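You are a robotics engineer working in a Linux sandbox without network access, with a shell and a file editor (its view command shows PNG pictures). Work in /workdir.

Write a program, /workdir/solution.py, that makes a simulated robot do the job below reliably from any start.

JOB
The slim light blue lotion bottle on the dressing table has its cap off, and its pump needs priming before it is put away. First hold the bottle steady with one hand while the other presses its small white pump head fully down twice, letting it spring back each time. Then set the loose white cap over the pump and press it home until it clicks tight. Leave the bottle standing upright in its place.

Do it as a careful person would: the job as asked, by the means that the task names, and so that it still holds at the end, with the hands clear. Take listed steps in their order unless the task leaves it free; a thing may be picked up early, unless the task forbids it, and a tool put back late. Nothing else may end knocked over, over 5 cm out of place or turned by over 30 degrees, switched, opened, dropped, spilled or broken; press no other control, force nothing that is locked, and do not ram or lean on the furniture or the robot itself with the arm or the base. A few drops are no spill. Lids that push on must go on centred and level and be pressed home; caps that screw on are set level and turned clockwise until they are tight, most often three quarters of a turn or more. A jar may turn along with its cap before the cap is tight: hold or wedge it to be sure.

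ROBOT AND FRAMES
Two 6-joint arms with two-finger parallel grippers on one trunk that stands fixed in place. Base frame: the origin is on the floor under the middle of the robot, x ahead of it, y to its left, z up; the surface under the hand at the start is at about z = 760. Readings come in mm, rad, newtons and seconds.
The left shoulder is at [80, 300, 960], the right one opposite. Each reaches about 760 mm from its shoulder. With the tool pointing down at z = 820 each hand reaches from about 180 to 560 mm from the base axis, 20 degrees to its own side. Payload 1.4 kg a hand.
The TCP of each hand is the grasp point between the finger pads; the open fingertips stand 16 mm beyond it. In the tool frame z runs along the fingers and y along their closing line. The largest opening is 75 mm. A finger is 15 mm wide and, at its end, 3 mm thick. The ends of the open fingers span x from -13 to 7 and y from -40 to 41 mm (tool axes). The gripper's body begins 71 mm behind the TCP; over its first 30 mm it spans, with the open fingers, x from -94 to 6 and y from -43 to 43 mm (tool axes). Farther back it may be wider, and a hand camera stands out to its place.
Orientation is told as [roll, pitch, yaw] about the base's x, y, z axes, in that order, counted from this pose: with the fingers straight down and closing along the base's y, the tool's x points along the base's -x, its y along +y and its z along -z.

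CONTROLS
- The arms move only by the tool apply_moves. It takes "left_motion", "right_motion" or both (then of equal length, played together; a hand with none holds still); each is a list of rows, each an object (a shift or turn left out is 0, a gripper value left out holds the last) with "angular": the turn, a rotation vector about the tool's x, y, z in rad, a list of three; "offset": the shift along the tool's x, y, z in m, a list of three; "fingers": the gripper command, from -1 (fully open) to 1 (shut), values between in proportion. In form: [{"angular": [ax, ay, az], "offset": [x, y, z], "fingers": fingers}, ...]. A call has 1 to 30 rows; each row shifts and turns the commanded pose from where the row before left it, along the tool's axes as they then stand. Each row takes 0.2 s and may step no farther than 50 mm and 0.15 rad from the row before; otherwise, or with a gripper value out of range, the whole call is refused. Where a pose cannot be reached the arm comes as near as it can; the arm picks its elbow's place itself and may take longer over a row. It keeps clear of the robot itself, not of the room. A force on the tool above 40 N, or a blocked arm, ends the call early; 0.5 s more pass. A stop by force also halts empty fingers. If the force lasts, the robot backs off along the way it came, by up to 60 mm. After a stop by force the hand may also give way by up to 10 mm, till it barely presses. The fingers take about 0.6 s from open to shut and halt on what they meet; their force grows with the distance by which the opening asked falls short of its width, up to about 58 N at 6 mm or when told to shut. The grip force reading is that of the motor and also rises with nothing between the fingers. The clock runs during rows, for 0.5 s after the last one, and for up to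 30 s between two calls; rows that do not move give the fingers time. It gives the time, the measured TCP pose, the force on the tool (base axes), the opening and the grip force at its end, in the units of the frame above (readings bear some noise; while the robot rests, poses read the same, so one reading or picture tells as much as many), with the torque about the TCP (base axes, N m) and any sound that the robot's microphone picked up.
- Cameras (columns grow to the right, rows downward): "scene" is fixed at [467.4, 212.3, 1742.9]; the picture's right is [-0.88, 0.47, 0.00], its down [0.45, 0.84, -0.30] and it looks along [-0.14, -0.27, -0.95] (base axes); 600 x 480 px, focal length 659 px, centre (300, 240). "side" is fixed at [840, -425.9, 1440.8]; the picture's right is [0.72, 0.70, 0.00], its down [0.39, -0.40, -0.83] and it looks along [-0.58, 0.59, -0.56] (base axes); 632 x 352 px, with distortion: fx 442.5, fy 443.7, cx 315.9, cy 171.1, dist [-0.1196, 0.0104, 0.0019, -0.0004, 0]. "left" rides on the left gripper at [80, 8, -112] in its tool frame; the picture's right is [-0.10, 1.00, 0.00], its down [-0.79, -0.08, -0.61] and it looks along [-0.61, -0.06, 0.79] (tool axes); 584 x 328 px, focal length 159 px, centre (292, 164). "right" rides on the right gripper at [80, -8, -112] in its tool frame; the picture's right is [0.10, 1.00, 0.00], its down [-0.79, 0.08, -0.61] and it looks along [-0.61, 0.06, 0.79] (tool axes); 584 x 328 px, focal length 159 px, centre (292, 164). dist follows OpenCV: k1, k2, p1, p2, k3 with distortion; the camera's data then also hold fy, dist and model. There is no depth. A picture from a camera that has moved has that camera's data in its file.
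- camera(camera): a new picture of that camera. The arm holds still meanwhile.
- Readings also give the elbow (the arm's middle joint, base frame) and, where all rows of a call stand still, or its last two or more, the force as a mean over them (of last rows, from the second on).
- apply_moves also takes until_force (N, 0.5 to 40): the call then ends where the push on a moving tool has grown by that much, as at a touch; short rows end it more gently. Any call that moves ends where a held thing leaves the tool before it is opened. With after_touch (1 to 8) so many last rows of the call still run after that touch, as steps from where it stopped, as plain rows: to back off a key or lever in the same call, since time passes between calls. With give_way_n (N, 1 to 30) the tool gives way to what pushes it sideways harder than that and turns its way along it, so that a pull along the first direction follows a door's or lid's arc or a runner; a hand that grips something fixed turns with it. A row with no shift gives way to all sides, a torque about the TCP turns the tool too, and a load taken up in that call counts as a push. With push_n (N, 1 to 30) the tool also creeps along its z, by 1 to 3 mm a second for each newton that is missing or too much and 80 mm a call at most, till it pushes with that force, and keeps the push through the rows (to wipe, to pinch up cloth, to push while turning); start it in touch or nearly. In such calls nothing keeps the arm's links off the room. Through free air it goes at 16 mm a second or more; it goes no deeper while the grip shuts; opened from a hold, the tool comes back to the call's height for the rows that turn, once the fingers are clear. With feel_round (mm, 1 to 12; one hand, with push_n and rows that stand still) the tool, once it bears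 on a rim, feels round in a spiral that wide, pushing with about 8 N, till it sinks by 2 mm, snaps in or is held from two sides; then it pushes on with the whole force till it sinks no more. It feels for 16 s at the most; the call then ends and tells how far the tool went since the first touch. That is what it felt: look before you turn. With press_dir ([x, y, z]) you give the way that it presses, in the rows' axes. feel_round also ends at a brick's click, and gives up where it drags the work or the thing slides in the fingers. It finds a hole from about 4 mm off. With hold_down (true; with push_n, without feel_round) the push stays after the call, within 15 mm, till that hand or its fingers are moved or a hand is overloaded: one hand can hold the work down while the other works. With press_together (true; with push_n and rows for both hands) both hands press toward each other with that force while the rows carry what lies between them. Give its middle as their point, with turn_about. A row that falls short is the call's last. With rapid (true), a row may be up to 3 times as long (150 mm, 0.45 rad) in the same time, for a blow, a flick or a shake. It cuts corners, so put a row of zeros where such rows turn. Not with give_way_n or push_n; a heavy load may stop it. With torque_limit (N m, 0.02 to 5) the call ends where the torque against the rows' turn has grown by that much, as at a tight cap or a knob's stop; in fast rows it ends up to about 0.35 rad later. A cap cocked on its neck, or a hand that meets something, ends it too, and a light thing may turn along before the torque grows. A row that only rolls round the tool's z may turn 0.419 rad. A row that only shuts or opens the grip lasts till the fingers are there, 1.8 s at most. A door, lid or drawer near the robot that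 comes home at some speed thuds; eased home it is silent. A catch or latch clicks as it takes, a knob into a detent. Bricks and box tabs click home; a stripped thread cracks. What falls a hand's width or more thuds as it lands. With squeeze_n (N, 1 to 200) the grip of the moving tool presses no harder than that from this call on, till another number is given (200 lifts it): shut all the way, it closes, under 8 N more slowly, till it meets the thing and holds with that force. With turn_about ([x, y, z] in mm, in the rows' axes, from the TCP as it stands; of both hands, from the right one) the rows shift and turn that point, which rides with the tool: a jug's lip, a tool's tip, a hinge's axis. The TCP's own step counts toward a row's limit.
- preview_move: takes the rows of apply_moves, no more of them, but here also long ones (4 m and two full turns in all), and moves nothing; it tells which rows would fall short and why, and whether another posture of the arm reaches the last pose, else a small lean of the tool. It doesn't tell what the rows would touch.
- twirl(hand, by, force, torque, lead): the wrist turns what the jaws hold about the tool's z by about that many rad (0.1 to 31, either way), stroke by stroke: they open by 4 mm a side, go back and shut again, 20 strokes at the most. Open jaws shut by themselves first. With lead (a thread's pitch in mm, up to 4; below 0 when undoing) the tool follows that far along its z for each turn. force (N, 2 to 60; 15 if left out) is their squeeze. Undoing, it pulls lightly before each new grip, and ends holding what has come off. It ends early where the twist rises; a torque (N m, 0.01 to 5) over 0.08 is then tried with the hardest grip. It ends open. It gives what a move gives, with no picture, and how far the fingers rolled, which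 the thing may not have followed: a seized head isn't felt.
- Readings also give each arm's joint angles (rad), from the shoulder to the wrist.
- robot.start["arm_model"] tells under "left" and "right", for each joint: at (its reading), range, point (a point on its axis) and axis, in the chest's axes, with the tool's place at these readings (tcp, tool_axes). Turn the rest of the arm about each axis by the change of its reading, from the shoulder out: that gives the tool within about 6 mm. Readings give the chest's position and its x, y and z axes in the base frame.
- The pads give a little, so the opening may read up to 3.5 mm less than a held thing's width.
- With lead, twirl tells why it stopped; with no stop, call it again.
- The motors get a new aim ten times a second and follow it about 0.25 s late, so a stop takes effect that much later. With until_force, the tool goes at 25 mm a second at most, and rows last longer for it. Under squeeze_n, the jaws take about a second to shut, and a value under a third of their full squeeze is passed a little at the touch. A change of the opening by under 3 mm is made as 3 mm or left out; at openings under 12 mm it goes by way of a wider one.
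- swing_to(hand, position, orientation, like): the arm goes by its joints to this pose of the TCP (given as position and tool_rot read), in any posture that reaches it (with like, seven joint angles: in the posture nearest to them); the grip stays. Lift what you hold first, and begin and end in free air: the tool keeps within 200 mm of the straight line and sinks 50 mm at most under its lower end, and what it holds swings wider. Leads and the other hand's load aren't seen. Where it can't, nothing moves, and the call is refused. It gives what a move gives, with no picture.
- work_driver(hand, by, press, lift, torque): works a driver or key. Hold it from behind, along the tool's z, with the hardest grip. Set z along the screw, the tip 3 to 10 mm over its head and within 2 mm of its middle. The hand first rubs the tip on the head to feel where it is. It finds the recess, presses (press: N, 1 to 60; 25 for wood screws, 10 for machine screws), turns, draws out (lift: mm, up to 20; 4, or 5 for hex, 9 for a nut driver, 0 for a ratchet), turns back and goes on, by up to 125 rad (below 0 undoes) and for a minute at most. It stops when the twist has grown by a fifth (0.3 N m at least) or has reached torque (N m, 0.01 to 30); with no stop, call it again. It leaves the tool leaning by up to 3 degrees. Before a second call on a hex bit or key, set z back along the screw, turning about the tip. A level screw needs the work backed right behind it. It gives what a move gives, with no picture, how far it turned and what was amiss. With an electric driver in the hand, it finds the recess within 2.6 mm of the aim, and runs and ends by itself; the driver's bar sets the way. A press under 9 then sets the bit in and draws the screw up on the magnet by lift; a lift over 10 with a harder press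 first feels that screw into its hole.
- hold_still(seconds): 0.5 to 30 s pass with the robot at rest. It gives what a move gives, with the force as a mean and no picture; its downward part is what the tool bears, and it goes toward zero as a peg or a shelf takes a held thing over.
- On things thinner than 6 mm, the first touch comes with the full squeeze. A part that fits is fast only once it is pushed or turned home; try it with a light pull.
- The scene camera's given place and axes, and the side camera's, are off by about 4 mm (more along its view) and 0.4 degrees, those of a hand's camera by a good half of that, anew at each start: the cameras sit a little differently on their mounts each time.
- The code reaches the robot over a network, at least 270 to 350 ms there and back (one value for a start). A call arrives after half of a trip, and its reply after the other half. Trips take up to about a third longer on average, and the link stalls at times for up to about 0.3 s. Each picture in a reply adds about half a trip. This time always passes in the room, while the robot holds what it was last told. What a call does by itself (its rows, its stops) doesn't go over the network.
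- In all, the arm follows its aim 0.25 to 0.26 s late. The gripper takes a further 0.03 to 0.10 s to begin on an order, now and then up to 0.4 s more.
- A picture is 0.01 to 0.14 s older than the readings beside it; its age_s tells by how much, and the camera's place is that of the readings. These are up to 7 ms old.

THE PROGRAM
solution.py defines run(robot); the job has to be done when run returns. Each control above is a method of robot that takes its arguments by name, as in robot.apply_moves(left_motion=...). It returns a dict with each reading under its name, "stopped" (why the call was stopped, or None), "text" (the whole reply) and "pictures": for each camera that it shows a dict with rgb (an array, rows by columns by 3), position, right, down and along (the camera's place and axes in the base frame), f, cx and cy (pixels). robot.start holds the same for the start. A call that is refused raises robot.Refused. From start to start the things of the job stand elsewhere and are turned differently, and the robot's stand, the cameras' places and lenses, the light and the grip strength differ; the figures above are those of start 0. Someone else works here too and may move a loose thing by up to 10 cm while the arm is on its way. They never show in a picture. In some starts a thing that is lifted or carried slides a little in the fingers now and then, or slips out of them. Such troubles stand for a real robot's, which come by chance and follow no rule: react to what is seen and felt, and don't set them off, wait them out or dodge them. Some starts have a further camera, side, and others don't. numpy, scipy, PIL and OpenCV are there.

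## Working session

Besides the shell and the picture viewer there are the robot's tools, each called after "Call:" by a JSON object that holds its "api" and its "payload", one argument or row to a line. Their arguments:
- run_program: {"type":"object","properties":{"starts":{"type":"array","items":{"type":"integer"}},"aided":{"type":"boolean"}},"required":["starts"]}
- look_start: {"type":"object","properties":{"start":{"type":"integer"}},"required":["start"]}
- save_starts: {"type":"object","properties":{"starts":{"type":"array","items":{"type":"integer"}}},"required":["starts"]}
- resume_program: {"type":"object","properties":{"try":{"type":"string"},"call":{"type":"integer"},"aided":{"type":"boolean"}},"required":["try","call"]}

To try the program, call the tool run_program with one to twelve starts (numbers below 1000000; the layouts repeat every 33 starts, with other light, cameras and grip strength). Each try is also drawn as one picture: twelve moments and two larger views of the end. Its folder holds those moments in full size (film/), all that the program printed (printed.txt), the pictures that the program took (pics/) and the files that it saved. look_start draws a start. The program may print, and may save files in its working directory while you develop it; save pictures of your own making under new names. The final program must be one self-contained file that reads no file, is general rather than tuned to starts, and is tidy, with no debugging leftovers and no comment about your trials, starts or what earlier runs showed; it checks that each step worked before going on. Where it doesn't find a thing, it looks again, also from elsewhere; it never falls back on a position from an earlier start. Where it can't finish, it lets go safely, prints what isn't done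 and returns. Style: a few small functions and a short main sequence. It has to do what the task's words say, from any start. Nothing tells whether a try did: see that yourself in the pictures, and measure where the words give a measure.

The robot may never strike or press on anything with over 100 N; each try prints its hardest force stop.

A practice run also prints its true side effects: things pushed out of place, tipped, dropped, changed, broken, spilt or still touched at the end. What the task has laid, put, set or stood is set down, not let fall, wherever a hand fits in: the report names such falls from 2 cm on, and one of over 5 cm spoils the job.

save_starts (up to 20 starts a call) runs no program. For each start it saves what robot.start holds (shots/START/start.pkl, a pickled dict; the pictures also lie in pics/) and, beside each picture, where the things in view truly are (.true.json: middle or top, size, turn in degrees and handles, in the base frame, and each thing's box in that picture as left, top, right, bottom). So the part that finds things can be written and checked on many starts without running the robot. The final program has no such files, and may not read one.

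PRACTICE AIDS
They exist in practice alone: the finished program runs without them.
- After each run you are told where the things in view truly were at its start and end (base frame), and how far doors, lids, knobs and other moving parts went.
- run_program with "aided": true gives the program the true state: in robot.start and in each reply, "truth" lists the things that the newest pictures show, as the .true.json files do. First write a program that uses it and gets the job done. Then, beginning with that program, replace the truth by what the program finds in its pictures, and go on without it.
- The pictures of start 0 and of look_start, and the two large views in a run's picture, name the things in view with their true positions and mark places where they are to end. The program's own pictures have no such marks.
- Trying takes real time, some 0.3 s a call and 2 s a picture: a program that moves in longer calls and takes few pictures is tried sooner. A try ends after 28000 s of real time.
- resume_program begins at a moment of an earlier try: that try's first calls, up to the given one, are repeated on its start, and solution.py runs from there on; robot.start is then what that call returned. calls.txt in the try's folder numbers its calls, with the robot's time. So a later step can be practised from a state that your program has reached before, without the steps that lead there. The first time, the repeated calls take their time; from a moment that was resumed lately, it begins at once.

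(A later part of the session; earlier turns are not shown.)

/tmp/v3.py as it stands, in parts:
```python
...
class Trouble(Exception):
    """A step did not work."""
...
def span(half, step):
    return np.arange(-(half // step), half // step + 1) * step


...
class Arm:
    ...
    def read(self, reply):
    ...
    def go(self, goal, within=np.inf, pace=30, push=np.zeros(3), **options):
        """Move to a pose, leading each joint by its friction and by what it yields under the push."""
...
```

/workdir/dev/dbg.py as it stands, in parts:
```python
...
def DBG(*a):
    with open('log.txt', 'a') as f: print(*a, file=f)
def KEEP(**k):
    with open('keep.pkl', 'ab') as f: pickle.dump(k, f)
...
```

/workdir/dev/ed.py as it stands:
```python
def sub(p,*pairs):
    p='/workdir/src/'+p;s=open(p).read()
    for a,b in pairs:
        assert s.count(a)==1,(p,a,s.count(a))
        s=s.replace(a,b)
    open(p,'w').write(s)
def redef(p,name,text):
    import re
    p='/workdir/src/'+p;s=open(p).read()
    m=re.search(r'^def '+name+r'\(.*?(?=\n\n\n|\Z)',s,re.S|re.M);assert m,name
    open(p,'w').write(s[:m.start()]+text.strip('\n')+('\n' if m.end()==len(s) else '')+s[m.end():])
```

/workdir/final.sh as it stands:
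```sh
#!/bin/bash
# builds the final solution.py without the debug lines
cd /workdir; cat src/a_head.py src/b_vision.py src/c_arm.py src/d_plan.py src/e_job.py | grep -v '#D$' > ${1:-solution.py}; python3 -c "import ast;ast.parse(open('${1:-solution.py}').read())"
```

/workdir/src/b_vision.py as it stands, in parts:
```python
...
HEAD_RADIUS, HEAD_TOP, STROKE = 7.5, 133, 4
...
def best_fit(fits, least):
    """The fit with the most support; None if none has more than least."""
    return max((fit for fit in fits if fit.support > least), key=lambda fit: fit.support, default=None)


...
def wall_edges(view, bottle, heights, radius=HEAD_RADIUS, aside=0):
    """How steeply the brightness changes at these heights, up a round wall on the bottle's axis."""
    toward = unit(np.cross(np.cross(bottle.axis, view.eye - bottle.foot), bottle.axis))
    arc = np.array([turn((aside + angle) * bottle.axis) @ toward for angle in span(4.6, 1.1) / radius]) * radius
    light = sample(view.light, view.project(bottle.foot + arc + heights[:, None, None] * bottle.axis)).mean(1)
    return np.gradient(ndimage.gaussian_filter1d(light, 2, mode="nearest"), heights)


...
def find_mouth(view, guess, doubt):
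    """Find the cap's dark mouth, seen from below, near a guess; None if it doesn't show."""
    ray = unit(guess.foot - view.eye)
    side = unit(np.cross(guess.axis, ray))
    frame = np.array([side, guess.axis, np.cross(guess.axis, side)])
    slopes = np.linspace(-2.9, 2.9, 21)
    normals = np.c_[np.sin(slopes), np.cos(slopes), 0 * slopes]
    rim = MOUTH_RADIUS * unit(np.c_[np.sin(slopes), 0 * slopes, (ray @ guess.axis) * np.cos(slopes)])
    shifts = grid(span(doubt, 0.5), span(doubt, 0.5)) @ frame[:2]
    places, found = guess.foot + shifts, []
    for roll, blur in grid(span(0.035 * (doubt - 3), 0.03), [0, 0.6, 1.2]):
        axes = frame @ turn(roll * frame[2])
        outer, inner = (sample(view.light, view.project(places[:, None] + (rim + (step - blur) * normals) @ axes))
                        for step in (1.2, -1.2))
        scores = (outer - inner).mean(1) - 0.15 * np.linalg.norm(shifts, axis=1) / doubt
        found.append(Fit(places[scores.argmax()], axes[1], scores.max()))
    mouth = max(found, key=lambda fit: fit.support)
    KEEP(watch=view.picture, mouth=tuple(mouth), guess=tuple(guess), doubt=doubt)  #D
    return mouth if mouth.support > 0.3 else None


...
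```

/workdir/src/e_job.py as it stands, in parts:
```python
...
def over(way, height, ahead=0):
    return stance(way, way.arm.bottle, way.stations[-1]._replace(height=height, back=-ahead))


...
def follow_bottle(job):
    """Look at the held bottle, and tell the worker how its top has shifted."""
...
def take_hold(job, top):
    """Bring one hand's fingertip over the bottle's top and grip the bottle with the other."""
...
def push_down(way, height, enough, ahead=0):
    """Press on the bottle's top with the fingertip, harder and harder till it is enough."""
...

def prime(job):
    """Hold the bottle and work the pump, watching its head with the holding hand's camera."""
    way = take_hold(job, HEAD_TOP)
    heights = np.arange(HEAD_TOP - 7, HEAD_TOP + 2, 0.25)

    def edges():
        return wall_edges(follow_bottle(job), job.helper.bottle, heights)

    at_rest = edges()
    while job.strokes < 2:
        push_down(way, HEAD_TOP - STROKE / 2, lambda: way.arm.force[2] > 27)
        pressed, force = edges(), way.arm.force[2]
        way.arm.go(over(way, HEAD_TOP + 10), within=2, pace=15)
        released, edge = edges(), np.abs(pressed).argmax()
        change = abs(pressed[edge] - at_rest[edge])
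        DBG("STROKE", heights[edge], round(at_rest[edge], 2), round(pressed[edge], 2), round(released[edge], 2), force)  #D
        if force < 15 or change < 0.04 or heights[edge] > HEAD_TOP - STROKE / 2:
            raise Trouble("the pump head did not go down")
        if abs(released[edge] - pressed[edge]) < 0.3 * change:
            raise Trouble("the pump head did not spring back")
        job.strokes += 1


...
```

```bash
cd /workdir && python3 - <<'E'
exec(open('/workdir/dev/ed.py').read())
redef('e_job.py','prime','''def prime(job):
    """Hold the bottle and work the pump, watching its head with the holding hand's camera."""
    way = take_hold(job, HEAD_TOP)
    heights = HEAD_TOP - STROKE - 1 + span(3.5, 0.25)

    def edges():
        """The edges at the height to which the head's top comes only when it is fully down."""
        return wall_edges(follow_bottle(job), job.helper.bottle, heights)[8:-8]

    at_rest = edges()
    while job.strokes < 2:
        push_down(way, HEAD_TOP - STROKE / 2, lambda: way.arm.force[2] > 27)
        pressed, force = edges(), way.arm.force[2]
        way.arm.go(over(way, HEAD_TOP + 10), within=2, pace=15)
        going_down, coming_up = (np.abs(pressed - free).max() for free in (at_rest, edges()))
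        DBG("STROKE", round(going_down, 2), round(coming_up, 2), force)  #D
        if force < 15 or going_down < 0.05:
            raise Trouble("the pump head did not go down")
        if coming_up < 0.4 * going_down:
            raise Trouble("the pump head did not spring back")
        job.strokes += 1
''')
sub('b_vision.py',('''    mouth = max(found, key=lambda fit: fit.support)
    KEEP(watch=view.picture, mouth=tuple(mouth), guess=tuple(guess), doubt=doubt)  #D
    return mouth if mouth.support > 0.3 else None
''','''    return best_fit(found, 0.3)
'''))
E
echo "BLIND = True" >> dev/dbg.py; ./final.sh /tmp/v3.py; python3 -m pyflakes /tmp/v3.py 2>&1 | head; awk 'length>120' /tmp/v3.py; diff final_v2.py /tmp/v3.py; ./mk.sh src/d_plan.py src/e_job.py
```

```text
python3.13: No module named pyflakes
89a90,94
> def best_fit(fits, least):
>     """The fit with the most support; None if none has more than least."""
>     return max((fit for fit in fits if fit.support > least), key=lambda fit: fit.support, default=None)
> 
> 
240,245c245,252
<     """The best places for an upright thing on the table, as (score, foot), best first."""
<     shifts = grid(span(40, step), span(40, step), [0])
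<     tiles = grid(np.arange(320, 720, 80), span(320, 80), [TABLE_Z])
<     scores = [contrast(view, *outline(view, shape, tile, UP), shifts) for tile in tiles]
<     return sorted(((score.max(), tile + shifts[score.argmax()]) for score, tile in zip(scores, tiles)),
<                   key=lambda item: -item[0])
---
>     """The likely places for an upright thing on the table, as (score, foot), best first."""
>     steps = span(40, step)
>     shifts, found = grid(steps, steps, [0]), []
>     for tile in grid(np.arange(320, 720, 80), span(320, 80), [TABLE_Z]):
>         scores = contrast(view, *outline(view, shape, tile, UP), shifts)
>         peaks = (scores > 0.15) & (scores == ndimage.maximum_filter(scores.reshape(len(steps), -1), 9).ravel())
>         found += zip(scores[peaks], tile + shifts[peaks])
>     return sorted(found, key=lambda item: -item[0])
287,288c294
<     mouth = max(found, key=lambda fit: fit.support)
<     return mouth if mouth.support > 0.3 else None
---
>     return best_fit(found, 0.3)
651,652c657
<     bottle = max(found, key=lambda fit: fit.support)
<     return bottle if bottle.support > 0.38 else None
---
>     return best_fit(found, 0.38)
655c660,661
< def spot_cap(view, bottle):
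---
> def spot_caps(view, bottle):
>     """The places that look like the cap, but for those on the bottle."""
657c663
<     for score, foot in scan(view, CAP, edge_contrast, 1.5):
---
>     for score, foot in scan(view, CAP, edge_contrast, 1.5)[:20]:
659,661c665,667
<         if score > 0.55 and apart / view.f * np.linalg.norm(foot - view.eye) > 20:
<             return Fit(foot, UP, score)
<     return None
---
>         if apart / view.f * np.linalg.norm(foot - view.eye) > 20:
>             fit = refine(view, CAP, foot, UP, 0.05, np.zeros(3))
>             yield Fit(foot, UP, (score + fit.support + 4 * prominence(view, CAP, fit)) / 6)
665c671,672
<     """Find the bottle, and with it the cap if that stands on the table."""
---
>     """Find the bottle, and with it the cap if that stands on the table; a doubtful cap calls for more views."""
>     bottles, caps, likely, sure = [], [], 0.67, 0.71
668,672c675,683
<         cap = bottle and spot_cap(view, bottle)
<         if bottle and (cap or not need_cap):
<             job.bottle, job.cap = bottle, cap
<             return
<     raise Trouble("the bottle or its cap is not to be seen")
---
>         if bottle:
>             bottles.append(bottle)
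>             caps += [cap._replace(foot=cap.foot + bottles[0].foot - bottle.foot) for cap in spot_caps(view, bottle)]
>             if not need_cap or best_fit(caps, sure):
>                 break
>     cap = best_fit(caps, likely if need_cap else sure)
>     if not bottles or (need_cap and not cap):
>         raise Trouble("the bottle or its cap is not to be seen")
>     job.bottle, job.cap = bottles[0], cap
799c810
<     heights = np.arange(HEAD_TOP - 7, HEAD_TOP + 2, 0.25)
---
>     heights = HEAD_TOP - STROKE - 1 + span(3.5, 0.25)
802c813,814
<         return wall_edges(follow_bottle(job), job.helper.bottle, heights)
---
>         """The edges at the height to which the head's top comes only when it is fully down."""
>         return wall_edges(follow_bottle(job), job.helper.bottle, heights)[8:-8]
809,811c821,822
<         released, edge = edges(), np.abs(pressed).argmax()
<         change = abs(pressed[edge] - at_rest[edge])
<         if force < 15 or change < 0.04 or heights[edge] > HEAD_TOP - STROKE / 2:
---
>         going_down, coming_up = (np.abs(pressed - free).max() for free in (at_rest, edges()))
>         if force < 15 or going_down < 0.05:
813c824
<         if abs(released[edge] - pressed[edge]) < 0.3 * change:
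---
>         if coming_up < 0.4 * going_down:
```

Call:
{"api": "run_program", "payload": {
  "starts": [660000,660004,660011,660017,660021,660030]
}}

```text
start 660000: the program ran to its end; ended at 305 s after 182 calls; force stops 0; side effects: none; picture: runs/055_start660000/film.png
truly, at the start (base frame, mm): face lotion bottle middle [477.0, 45.0, 818.0], turned -167.0 degrees; face lotion bottle pump middle [477.0, 45.0, 886.0], slid to -0.0 (shut 0.0, open 4.0); face lotion bottle cap middle [490.0, 100.0, 775.0], turned -90.0 degrees; expired clay mask jar lid middle [690.0, 240.0, 798.0], turned -90.0 degrees; honey cream jar lid middle [675.0, 415.0, 797.0], turned -75.0 degrees; expired clay mask jar middle [690.0, 240.0, 781.0], turned -90.0 degrees; honey cream jar middle [675.0, 415.0, 780.0], turned -75.0 degrees; aloe cream jar lid middle [710.0, 330.0, 803.0], turned -15.0 degrees; aloe cream jar middle [710.0, 330.0, 782.0], turned -15.0 degrees; lip balm stick cap middle [690.0, 160.0, 816.0], turned -90.0 degrees; lip balm stick middle [690.0, 160.0, 792.0], turned -90.0 degrees; shea butter jar lid middle [728.0, 389.0, 795.0], turned -16.0 degrees; shea butter jar middle [728.0, 389.0, 779.0], turned -16.0 degrees; give-away box middle [750.0, -270.0, 805.0], turned -92.0 degrees; enzyme mask jar lid middle [752.0, 294.0, 783.0], turned 5.0 degrees; lip balm stick cap middle [710.0, 110.0, 816.0], turned -70.0 degrees
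truly, at the end (base frame, mm): face lotion bottle middle [479.0, 47.0, 818.0], turned -166.0 degrees; face lotion bottle pump middle [479.0, 47.0, 886.0], slid to -0.0 (shut 0.0, open 4.0); face lotion bottle cap middle [479.0, 47.0, 882.0], turned -31.0 degrees; honey cream jar lid middle [675.0, 415.0, 797.0], turned -75.0 degrees; honey cream jar middle [675.0, 415.0, 780.0], turned -75.0 degrees; aloe cream jar lid middle [710.0, 330.0, 803.0], turned -15.0 degrees; expired clay mask jar lid middle [690.0, 240.0, 798.0], turned -90.0 degrees; expired clay mask jar middle [690.0, 240.0, 781.0], turned -90.0 degrees; aloe cream jar middle [710.0, 330.0, 782.0], turned -15.0 degrees; lip balm stick cap middle [690.0, 160.0, 816.0], turned -90.0 degrees; sleep cream jar lid middle [710.0, 495.0, 797.0], turned -132.0 degrees; lip balm stick middle [690.0, 160.0, 792.0], turned -90.0 degrees; give-away box middle [750.0, -270.0, 805.0], turned -92.0 degrees; day cream jar lid middle [685.0, 575.0, 798.0], turned -40.0 degrees; day cream jar middle [685.0, 575.0, 781.0], turned -40.0 degrees; eye patches carton middle [768.0, 454.0, 819.0], turned -53.0 degrees
truly, parts that move: face lotion bottle pump slides from 0 (shut) to 4 (open) mm: -0 at the start, -0 to 4 on the way, -0 at the end
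The pump is primed and the cap is on tight.

start 660004: the program ran to its end; ended at 314 s after 180 calls; force stops 0; side effects: none; picture: runs/055_start660004/film.png
truly, at the start (base frame, mm): face lotion bottle middle [526.0, -175.0, 818.0], turned 15.0 degrees; face lotion bottle pump middle [526.0, -175.0, 886.0], slid to -0.0 (shut 0.0, open 4.0); face lotion bottle cap middle [540.0, 50.0, 775.0], turned -90.0 degrees; honey cream jar lid middle [725.0, 365.0, 797.0], turned -75.0 degrees; honey cream jar middle [725.0, 365.0, 780.0], turned -75.0 degrees; expired clay mask jar lid middle [740.0, 190.0, 798.0], turned -90.0 degrees; aloe cream jar lid middle [760.0, 280.0, 803.0], turned -15.0 degrees; expired clay mask jar middle [740.0, 190.0, 781.0], turned -90.0 degrees; aloe cream jar middle [760.0, 280.0, 782.0], turned -15.0 degrees; shea butter jar lid middle [778.0, 339.0, 795.0], turned -16.0 degrees; retinol cream jar lid middle [457.0, 679.0, 794.0], turned 0.0 degrees; shea butter jar middle [778.0, 339.0, 779.0], turned -16.0 degrees; lip balm stick cap middle [740.0, 110.0, 816.0], turned -90.0 degrees; sleep cream jar lid middle [760.0, 445.0, 797.0], turned -132.0 degrees; lip balm stick middle [740.0, 110.0, 792.0], turned -90.0 degrees; slotted basket middle [365.0, 686.0, 755.0], turned -90.0 degrees
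truly, at the end (base frame, mm): face lotion bottle middle [531.0, -175.0, 818.0], turned 17.0 degrees; face lotion bottle pump middle [531.0, -175.0, 886.0], slid to -0.0 (shut 0.0, open 4.0); face lotion bottle cap middle [531.0, -175.0, 882.0], turned -120.0 degrees; honey cream jar lid middle [725.0, 365.0, 797.0], turned -75.0 degrees; honey cream jar middle [725.0, 365.0, 780.0], turned -75.0 degrees; rose lotion bottle cap middle [369.0, 746.0, 807.0], turned -90.0 degrees; renewing serum bottle dropper middle [422.0, 748.0, 786.0], turned -90.0 degrees; aloe cream jar lid middle [760.0, 280.0, 803.0], turned -15.0 degrees; sleep cream jar lid middle [760.0, 445.0, 797.0], turned -132.0 degrees; day cream jar lid middle [735.0, 525.0, 798.0], turned -40.0 degrees; essence bottle cap middle [465.0, 751.0, 809.0], turned -90.0 degrees; expired clay mask jar lid middle [740.0, 190.0, 798.0], turned -90.0 degrees; aloe cream jar middle [760.0, 280.0, 782.0], turned -15.0 degrees; day cream jar middle [735.0, 525.0, 781.0], turned -40.0 degrees; expired clay mask jar middle [740.0, 190.0, 781.0], turned -90.0 degrees
truly, parts that move: face lotion bottle pump slides from 0 (shut) to 4 (open) mm: -0 at the start, -0 to 4 on the way, -0 at the end
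The pump is primed and the cap is on tight.

start 660011: the program ran to its end; ended at 396 s after 243 calls; force stops 0; side effects: none; picture: runs/055_start660011/film.png
truly, at the start (base frame, mm): face lotion bottle middle [563.0, -151.0, 818.0], turned 78.0 degrees; face lotion bottle pump middle [563.0, -151.0, 886.0], slid to -0.0 (shut 0.0, open 4.0); face lotion bottle cap middle [540.0, 50.0, 775.0], turned -90.0 degrees; honey cream jar lid middle [725.0, 365.0, 797.0], turned -75.0 degrees; honey cream jar middle [725.0, 365.0, 780.0], turned -75.0 degrees; expired clay mask jar lid middle [740.0, 190.0, 798.0], turned -90.0 degrees; aloe cream jar lid middle [760.0, 280.0, 803.0], turned -15.0 degrees; expired clay mask jar middle [740.0, 190.0, 781.0], turned -90.0 degrees; aloe cream jar middle [760.0, 280.0, 782.0], turned -15.0 degrees; shea butter jar lid middle [778.0, 339.0, 795.0], turned -16.0 degrees; retinol cream jar lid middle [457.0, 679.0, 794.0], turned 0.0 degrees; shea butter jar middle [778.0, 339.0, 779.0], turned -16.0 degrees; lip balm stick cap middle [740.0, 110.0, 816.0], turned -90.0 degrees; sleep cream jar lid middle [760.0, 445.0, 797.0], turned -132.0 degrees; sleep cream jar middle [760.0, 445.0, 781.0], turned -132.0 degrees; lip balm stick middle [740.0, 110.0, 792.0], turned -90.0 degrees
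truly, at the end (base frame, mm): face lotion bottle middle [573.0, -149.0, 818.0], turned 79.0 degrees; face lotion bottle pump middle [573.0, -149.0, 886.0], slid to -0.0 (shut 0.0, open 4.0); face lotion bottle cap middle [573.0, -149.0, 882.0], turned -98.0 degrees; honey cream jar lid middle [725.0, 365.0, 797.0], turned -75.0 degrees; honey cream jar middle [725.0, 365.0, 780.0], turned -75.0 degrees; rose lotion bottle cap middle [369.0, 746.0, 807.0], turned -90.0 degrees; aloe cream jar lid middle [760.0, 280.0, 803.0], turned -15.0 degrees; renewing serum bottle dropper middle [422.0, 748.0, 786.0], turned -90.0 degrees; sleep cream jar lid middle [760.0, 445.0, 797.0], turned -132.0 degrees; expired clay mask jar lid middle [740.0, 190.0, 798.0], turned -90.0 degrees; day cream jar lid middle [735.0, 525.0, 798.0], turned -40.0 degrees; aloe cream jar middle [760.0, 280.0, 782.0], turned -15.0 degrees; essence bottle cap middle [465.0, 751.0, 809.0], turned -90.0 degrees; expired clay mask jar middle [740.0, 190.0, 781.0], turned -90.0 degrees; day cream jar middle [735.0, 525.0, 781.0], turned -40.0 degrees
truly, parts that move: face lotion bottle pump slides from 0 (shut) to 4 (open) mm: -0 at the start, -0 to 4 on the way, -0 at the end
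The pump is primed and the cap is on tight.

start 660017: the program ran to its end; ended at 306 s after 191 calls; force stops 0; side effects: none; picture: runs/055_start660017/film.png
truly, at the start (base frame, mm): face lotion bottle middle [510.0, -64.0, 818.0], turned 179.0 degrees; face lotion bottle pump middle [510.0, -64.0, 886.0], slid to -0.0 (shut 0.0, open 4.0); face lotion bottle cap middle [540.0, 50.0, 775.0], turned -90.0 degrees; honey cream jar lid middle [725.0, 365.0, 797.0], turned -75.0 degrees; honey cream jar middle [725.0, 365.0, 780.0], turned -75.0 degrees; expired clay mask jar lid middle [740.0, 190.0, 798.0], turned -90.0 degrees; aloe cream jar lid middle [760.0, 280.0, 803.0], turned -15.0 degrees; expired clay mask jar middle [740.0, 190.0, 781.0], turned -90.0 degrees; aloe cream jar middle [760.0, 280.0, 782.0], turned -15.0 degrees; shea butter jar lid middle [778.0, 339.0, 795.0], turned -16.0 degrees; retinol cream jar lid middle [457.0, 679.0, 794.0], turned 0.0 degrees; shea butter jar middle [778.0, 339.0, 779.0], turned -16.0 degrees; lip balm stick cap middle [740.0, 110.0, 816.0], turned -90.0 degrees; sleep cream jar lid middle [760.0, 445.0, 797.0], turned -132.0 degrees; long lip serum pen middle [309.0, 666.0, 753.0], turned -93.0 degrees; lip balm stick middle [740.0, 110.0, 792.0], turned -90.0 degrees
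truly, at the end (base frame, mm): face lotion bottle middle [510.0, -66.0, 818.0], turned 179.0 degrees; face lotion bottle pump middle [510.0, -66.0, 886.0], slid to -0.0 (shut 0.0, open 4.0); face lotion bottle cap middle [510.0, -66.0, 882.0], turned -102.0 degrees; long lip serum pen middle [309.0, 666.0, 753.0], turned -93.0 degrees; honey cream jar lid middle [725.0, 365.0, 797.0], turned -75.0 degrees; honey cream jar middle [725.0, 365.0, 780.0], turned -75.0 degrees; slotted basket middle [365.0, 686.0, 755.0], turned -90.0 degrees; lip butter tube middle [297.0, 680.0, 738.0], turned 90.0 degrees; lip butter tube cap middle [263.0, 680.0, 743.0], turned 90.0 degrees; lip care stick middle [287.0, 691.0, 750.0], turned -96.0 degrees; aloe cream jar lid middle [760.0, 280.0, 803.0], turned -15.0 degrees; rose lotion bottle cap middle [369.0, 746.0, 807.0], turned -90.0 degrees; renewing serum bottle dropper middle [422.0, 748.0, 786.0], turned -90.0 degrees; sleep cream jar lid middle [760.0, 445.0, 797.0], turned -132.0 degrees; expired clay mask jar lid middle [740.0, 190.0, 798.0], turned -90.0 degrees; lip shine stick cap middle [269.0, 706.0, 745.0], turned 92.0 degrees
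truly, parts that move: face lotion bottle pump slides from 0 (shut) to 4 (open) mm: -0 at the start, -0 to 4 on the way, -0 at the end
The pump is primed and the cap is on tight.

start 660021: the program ran to its end; ended at 358 s after 217 calls; force stops 0; side effects: none; picture: runs/055_start660021/film.png
truly, at the start (base frame, mm): face lotion bottle middle [439.0, -74.0, 818.0], turned 33.0 degrees; face lotion bottle pump middle [439.0, -74.0, 886.0], slid to -0.0 (shut 0.0, open 4.0); face lotion bottle cap middle [490.0, 100.0, 775.0], turned -90.0 degrees; expired clay mask jar lid middle [690.0, 240.0, 798.0], turned -90.0 degrees; honey cream jar lid middle [675.0, 415.0, 797.0], turned -75.0 degrees; expired clay mask jar middle [690.0, 240.0, 781.0], turned -90.0 degrees; honey cream jar middle [675.0, 415.0, 780.0], turned -75.0 degrees; aloe cream jar lid middle [710.0, 330.0, 803.0], turned -15.0 degrees; aloe cream jar middle [710.0, 330.0, 782.0], turned -15.0 degrees; lip balm stick cap middle [690.0, 160.0, 816.0], turned -90.0 degrees; lip balm stick middle [690.0, 160.0, 792.0], turned -90.0 degrees; shea butter jar lid middle [728.0, 389.0, 795.0], turned -16.0 degrees; shea butter jar middle [728.0, 389.0, 779.0], turned -16.0 degrees; give-away box middle [750.0, -270.0, 805.0], turned -92.0 degrees; enzyme mask jar lid middle [752.0, 294.0, 783.0], turned 5.0 degrees; enzyme mask jar middle [752.0, 294.0, 773.0], turned 5.0 degrees
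truly, at the end (base frame, mm): face lotion bottle middle [437.0, -78.0, 818.0], turned 32.0 degrees; face lotion bottle pump middle [437.0, -78.0, 886.0], slid to -0.0 (shut 0.0, open 4.0); face lotion bottle cap middle [437.0, -78.0, 882.0], turned -110.0 degrees; honey cream jar lid middle [675.0, 415.0, 797.0], turned -75.0 degrees; honey cream jar middle [675.0, 415.0, 780.0], turned -75.0 degrees; expired clay mask jar lid middle [690.0, 240.0, 798.0], turned -90.0 degrees; aloe cream jar lid middle [710.0, 330.0, 803.0], turned -15.0 degrees; expired clay mask jar middle [690.0, 240.0, 781.0], turned -90.0 degrees; aloe cream jar middle [710.0, 330.0, 782.0], turned -15.0 degrees; shea butter jar lid middle [728.0, 389.0, 795.0], turned -16.0 degrees; lip balm stick cap middle [690.0, 160.0, 816.0], turned -90.0 degrees; sleep cream jar lid middle [710.0, 495.0, 797.0], turned -132.0 degrees; shea butter jar middle [728.0, 389.0, 779.0], turned -16.0 degrees; lip balm stick middle [690.0, 160.0, 792.0], turned -90.0 degrees; retinol cream jar lid middle [407.0, 729.0, 794.0], turned 0.0 degrees; day cream jar lid middle [685.0, 575.0, 798.0], turned -40.0 degrees
truly, parts that move: face lotion bottle pump slides from 0 (shut) to 4 (open) mm: -0 at the start, -0 to 4 on the way, -0 at the end
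The pump is primed and the cap is on tight.

start 660030: the program ran to its end; ended at 309 s after 188 calls; force stops 0; side effects: none; picture: runs/055_start660030/film.png
truly, at the start (base frame, mm): face lotion bottle middle [554.0, -155.0, 818.0], turned 80.0 degrees; face lotion bottle pump middle [554.0, -155.0, 886.0], slid to -0.0 (shut 0.0, open 4.0); face lotion bottle cap middle [540.0, 50.0, 775.0], turned -90.0 degrees; honey cream jar lid middle [725.0, 365.0, 797.0], turned -75.0 degrees; honey cream jar middle [725.0, 365.0, 780.0], turned -75.0 degrees; expired clay mask jar lid middle [740.0, 190.0, 798.0], turned -90.0 degrees; aloe cream jar lid middle [760.0, 280.0, 803.0], turned -15.0 degrees; expired clay mask jar middle [740.0, 190.0, 781.0], turned -90.0 degrees; aloe cream jar middle [760.0, 280.0, 782.0], turned -15.0 degrees; retinol cream jar lid middle [457.0, 679.0, 794.0], turned 0.0 degrees; shea butter jar lid middle [778.0, 339.0, 795.0], turned -16.0 degrees; shea butter jar middle [778.0, 339.0, 779.0], turned -16.0 degrees; lip balm stick cap middle [740.0, 110.0, 816.0], turned -90.0 degrees; sleep cream jar lid middle [760.0, 445.0, 797.0], turned -132.0 degrees; lip balm stick middle [740.0, 110.0, 792.0], turned -90.0 degrees; sleep cream jar middle [760.0, 445.0, 781.0], turned -132.0 degrees
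truly, at the end (base frame, mm): face lotion bottle middle [557.0, -155.0, 818.0], turned 80.0 degrees; face lotion bottle pump middle [557.0, -155.0, 886.0], slid to -0.0 (shut 0.0, open 4.0); face lotion bottle cap middle [557.0, -155.0, 882.0], turned -109.0 degrees; honey cream jar lid middle [725.0, 365.0, 797.0], turned -75.0 degrees; honey cream jar middle [725.0, 365.0, 780.0], turned -75.0 degrees; renewing serum bottle dropper middle [422.0, 748.0, 786.0], turned -90.0 degrees; aloe cream jar lid middle [760.0, 280.0, 803.0], turned -15.0 degrees; sleep cream jar lid middle [760.0, 445.0, 797.0], turned -132.0 degrees; day cream jar lid middle [735.0, 525.0, 798.0], turned -40.0 degrees; essence bottle cap middle [465.0, 751.0, 809.0], turned -90.0 degrees; expired clay mask jar lid middle [740.0, 190.0, 798.0], turned -90.0 degrees; aloe cream jar middle [760.0, 280.0, 782.0], turned -15.0 degrees; shea butter jar lid middle [778.0, 339.0, 795.0], turned -16.0 degrees; day cream jar middle [735.0, 525.0, 781.0], turned -40.0 degrees
truly, parts that move: face lotion bottle pump slides from 0 (shut) to 4 (open) mm: -0 at the start, -0 to 4 on the way, -0 at the end
The pump is primed and the cap is on tight.
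```

```bash
cd /workdir && ./final.sh && cp solution.py final_v3.py && for d in runs/055_*; do echo $d; grep -hE "survey caps|STROKE" $d/log.txt $d/*/log.txt 2>/dev/null | sed 's/array//g' | cut -c1-110 | tr '\n' '|'; echo; done; grep -c "#D\|DBG\|BLIND\|KEEP" solution.py
```

```text
runs/055_start660000
survey caps []|survey caps [(0.744, ([499.5, 101. ])), (0.586, ([ 674.5, -222. ]))]|STROKE 0.45 0.44 30.1|STROKE 0.47 0.46 30.8|survey caps []|survey caps [(0.676, ([499.5,  98. ])), (0.614, ([490.5,  74. ]))]|survey caps [(0.676, ([499.5,  98. ])), (0.614, ([490.5,  74. ]))]|survey caps []|survey caps []|
runs/055_start660004
survey caps []|survey caps [(0.739, ([557.5,  32. ])), (0.591, ([ 649.5, -309.5]))]|STROKE 0.36 0.36 30.3|STROKE 0.38 0.37 29.6|survey caps []|survey caps [(0.784, ([537.5,  63.5])), (0.584, ([ 519. , -229.5]))]|survey caps []|survey caps []|
runs/055_start660011
survey caps []|survey caps [(0.77, ([552.5,  39.5])), (0.562, ([ 597.5, -143.5]))]|STROKE 0.28 0.27 30.4|STROKE 0.39 0.39 31.3|survey caps []|survey caps [(0.794, ([552.5,  39.5])), (0.565, ([ 659.5, -222. ]))]|survey caps []|survey caps []|survey caps []|
runs/055_start660017
survey caps []|survey caps [(0.763, ([540. ,  43.5])), (0.521, ([522. ,  25.5]))]|STROKE 0.35 0.33 29.0|STROKE 0.3 0.28 29.9|survey caps []|survey caps [(0.775, ([543.5,  42. ])), (0.517, ([548. , -72.5]))]|survey caps []|survey caps []|
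runs/055_start660021
survey caps []|survey caps [(0.791, ([480., 125.])), (0.521, ([ 359.5, -252.5]))]|STROKE 0.55 0.53 28.6|STROKE 0.57 0.55 30.5|survey caps []|survey caps [(0.783, ([480., 125.])), (0.547, ([ 343., -124.]))]|survey caps []|survey caps []|survey caps []|
runs/055_start660030
survey caps []|survey caps [(0.723, ([536. ,  45.5])), (0.702, ([531.5,  39. ]))]|STROKE 0.33 0.32 31.3|STROKE 0.3 0.29 28.7|survey caps []|survey caps [(0.694, ([537.5,  47. ])), (0.668, ([530.,  39.]))]|survey caps []|survey caps []|
0
```

```bash
cd /workdir && sed -i 's/likely, sure = \[\], \[\], 0.67, 0.71/likely, sure = [], [], 0.65, 0.71/' src/e_job.py && ./final.sh && cp solution.py final_v3.py && grep -n "likely" solution.py && awk 'length>120' solution.py && python3 -c "import runpy; runpy.run_path('solution.py')" && echo ok
```

```text
245:    """The likely places for an upright thing on the table, as (score, foot), best first."""
672:    bottles, caps, likely, sure = [], [], 0.65, 0.71
680:    cap = best_fit(caps, likely if need_cap else sure)
ok
```

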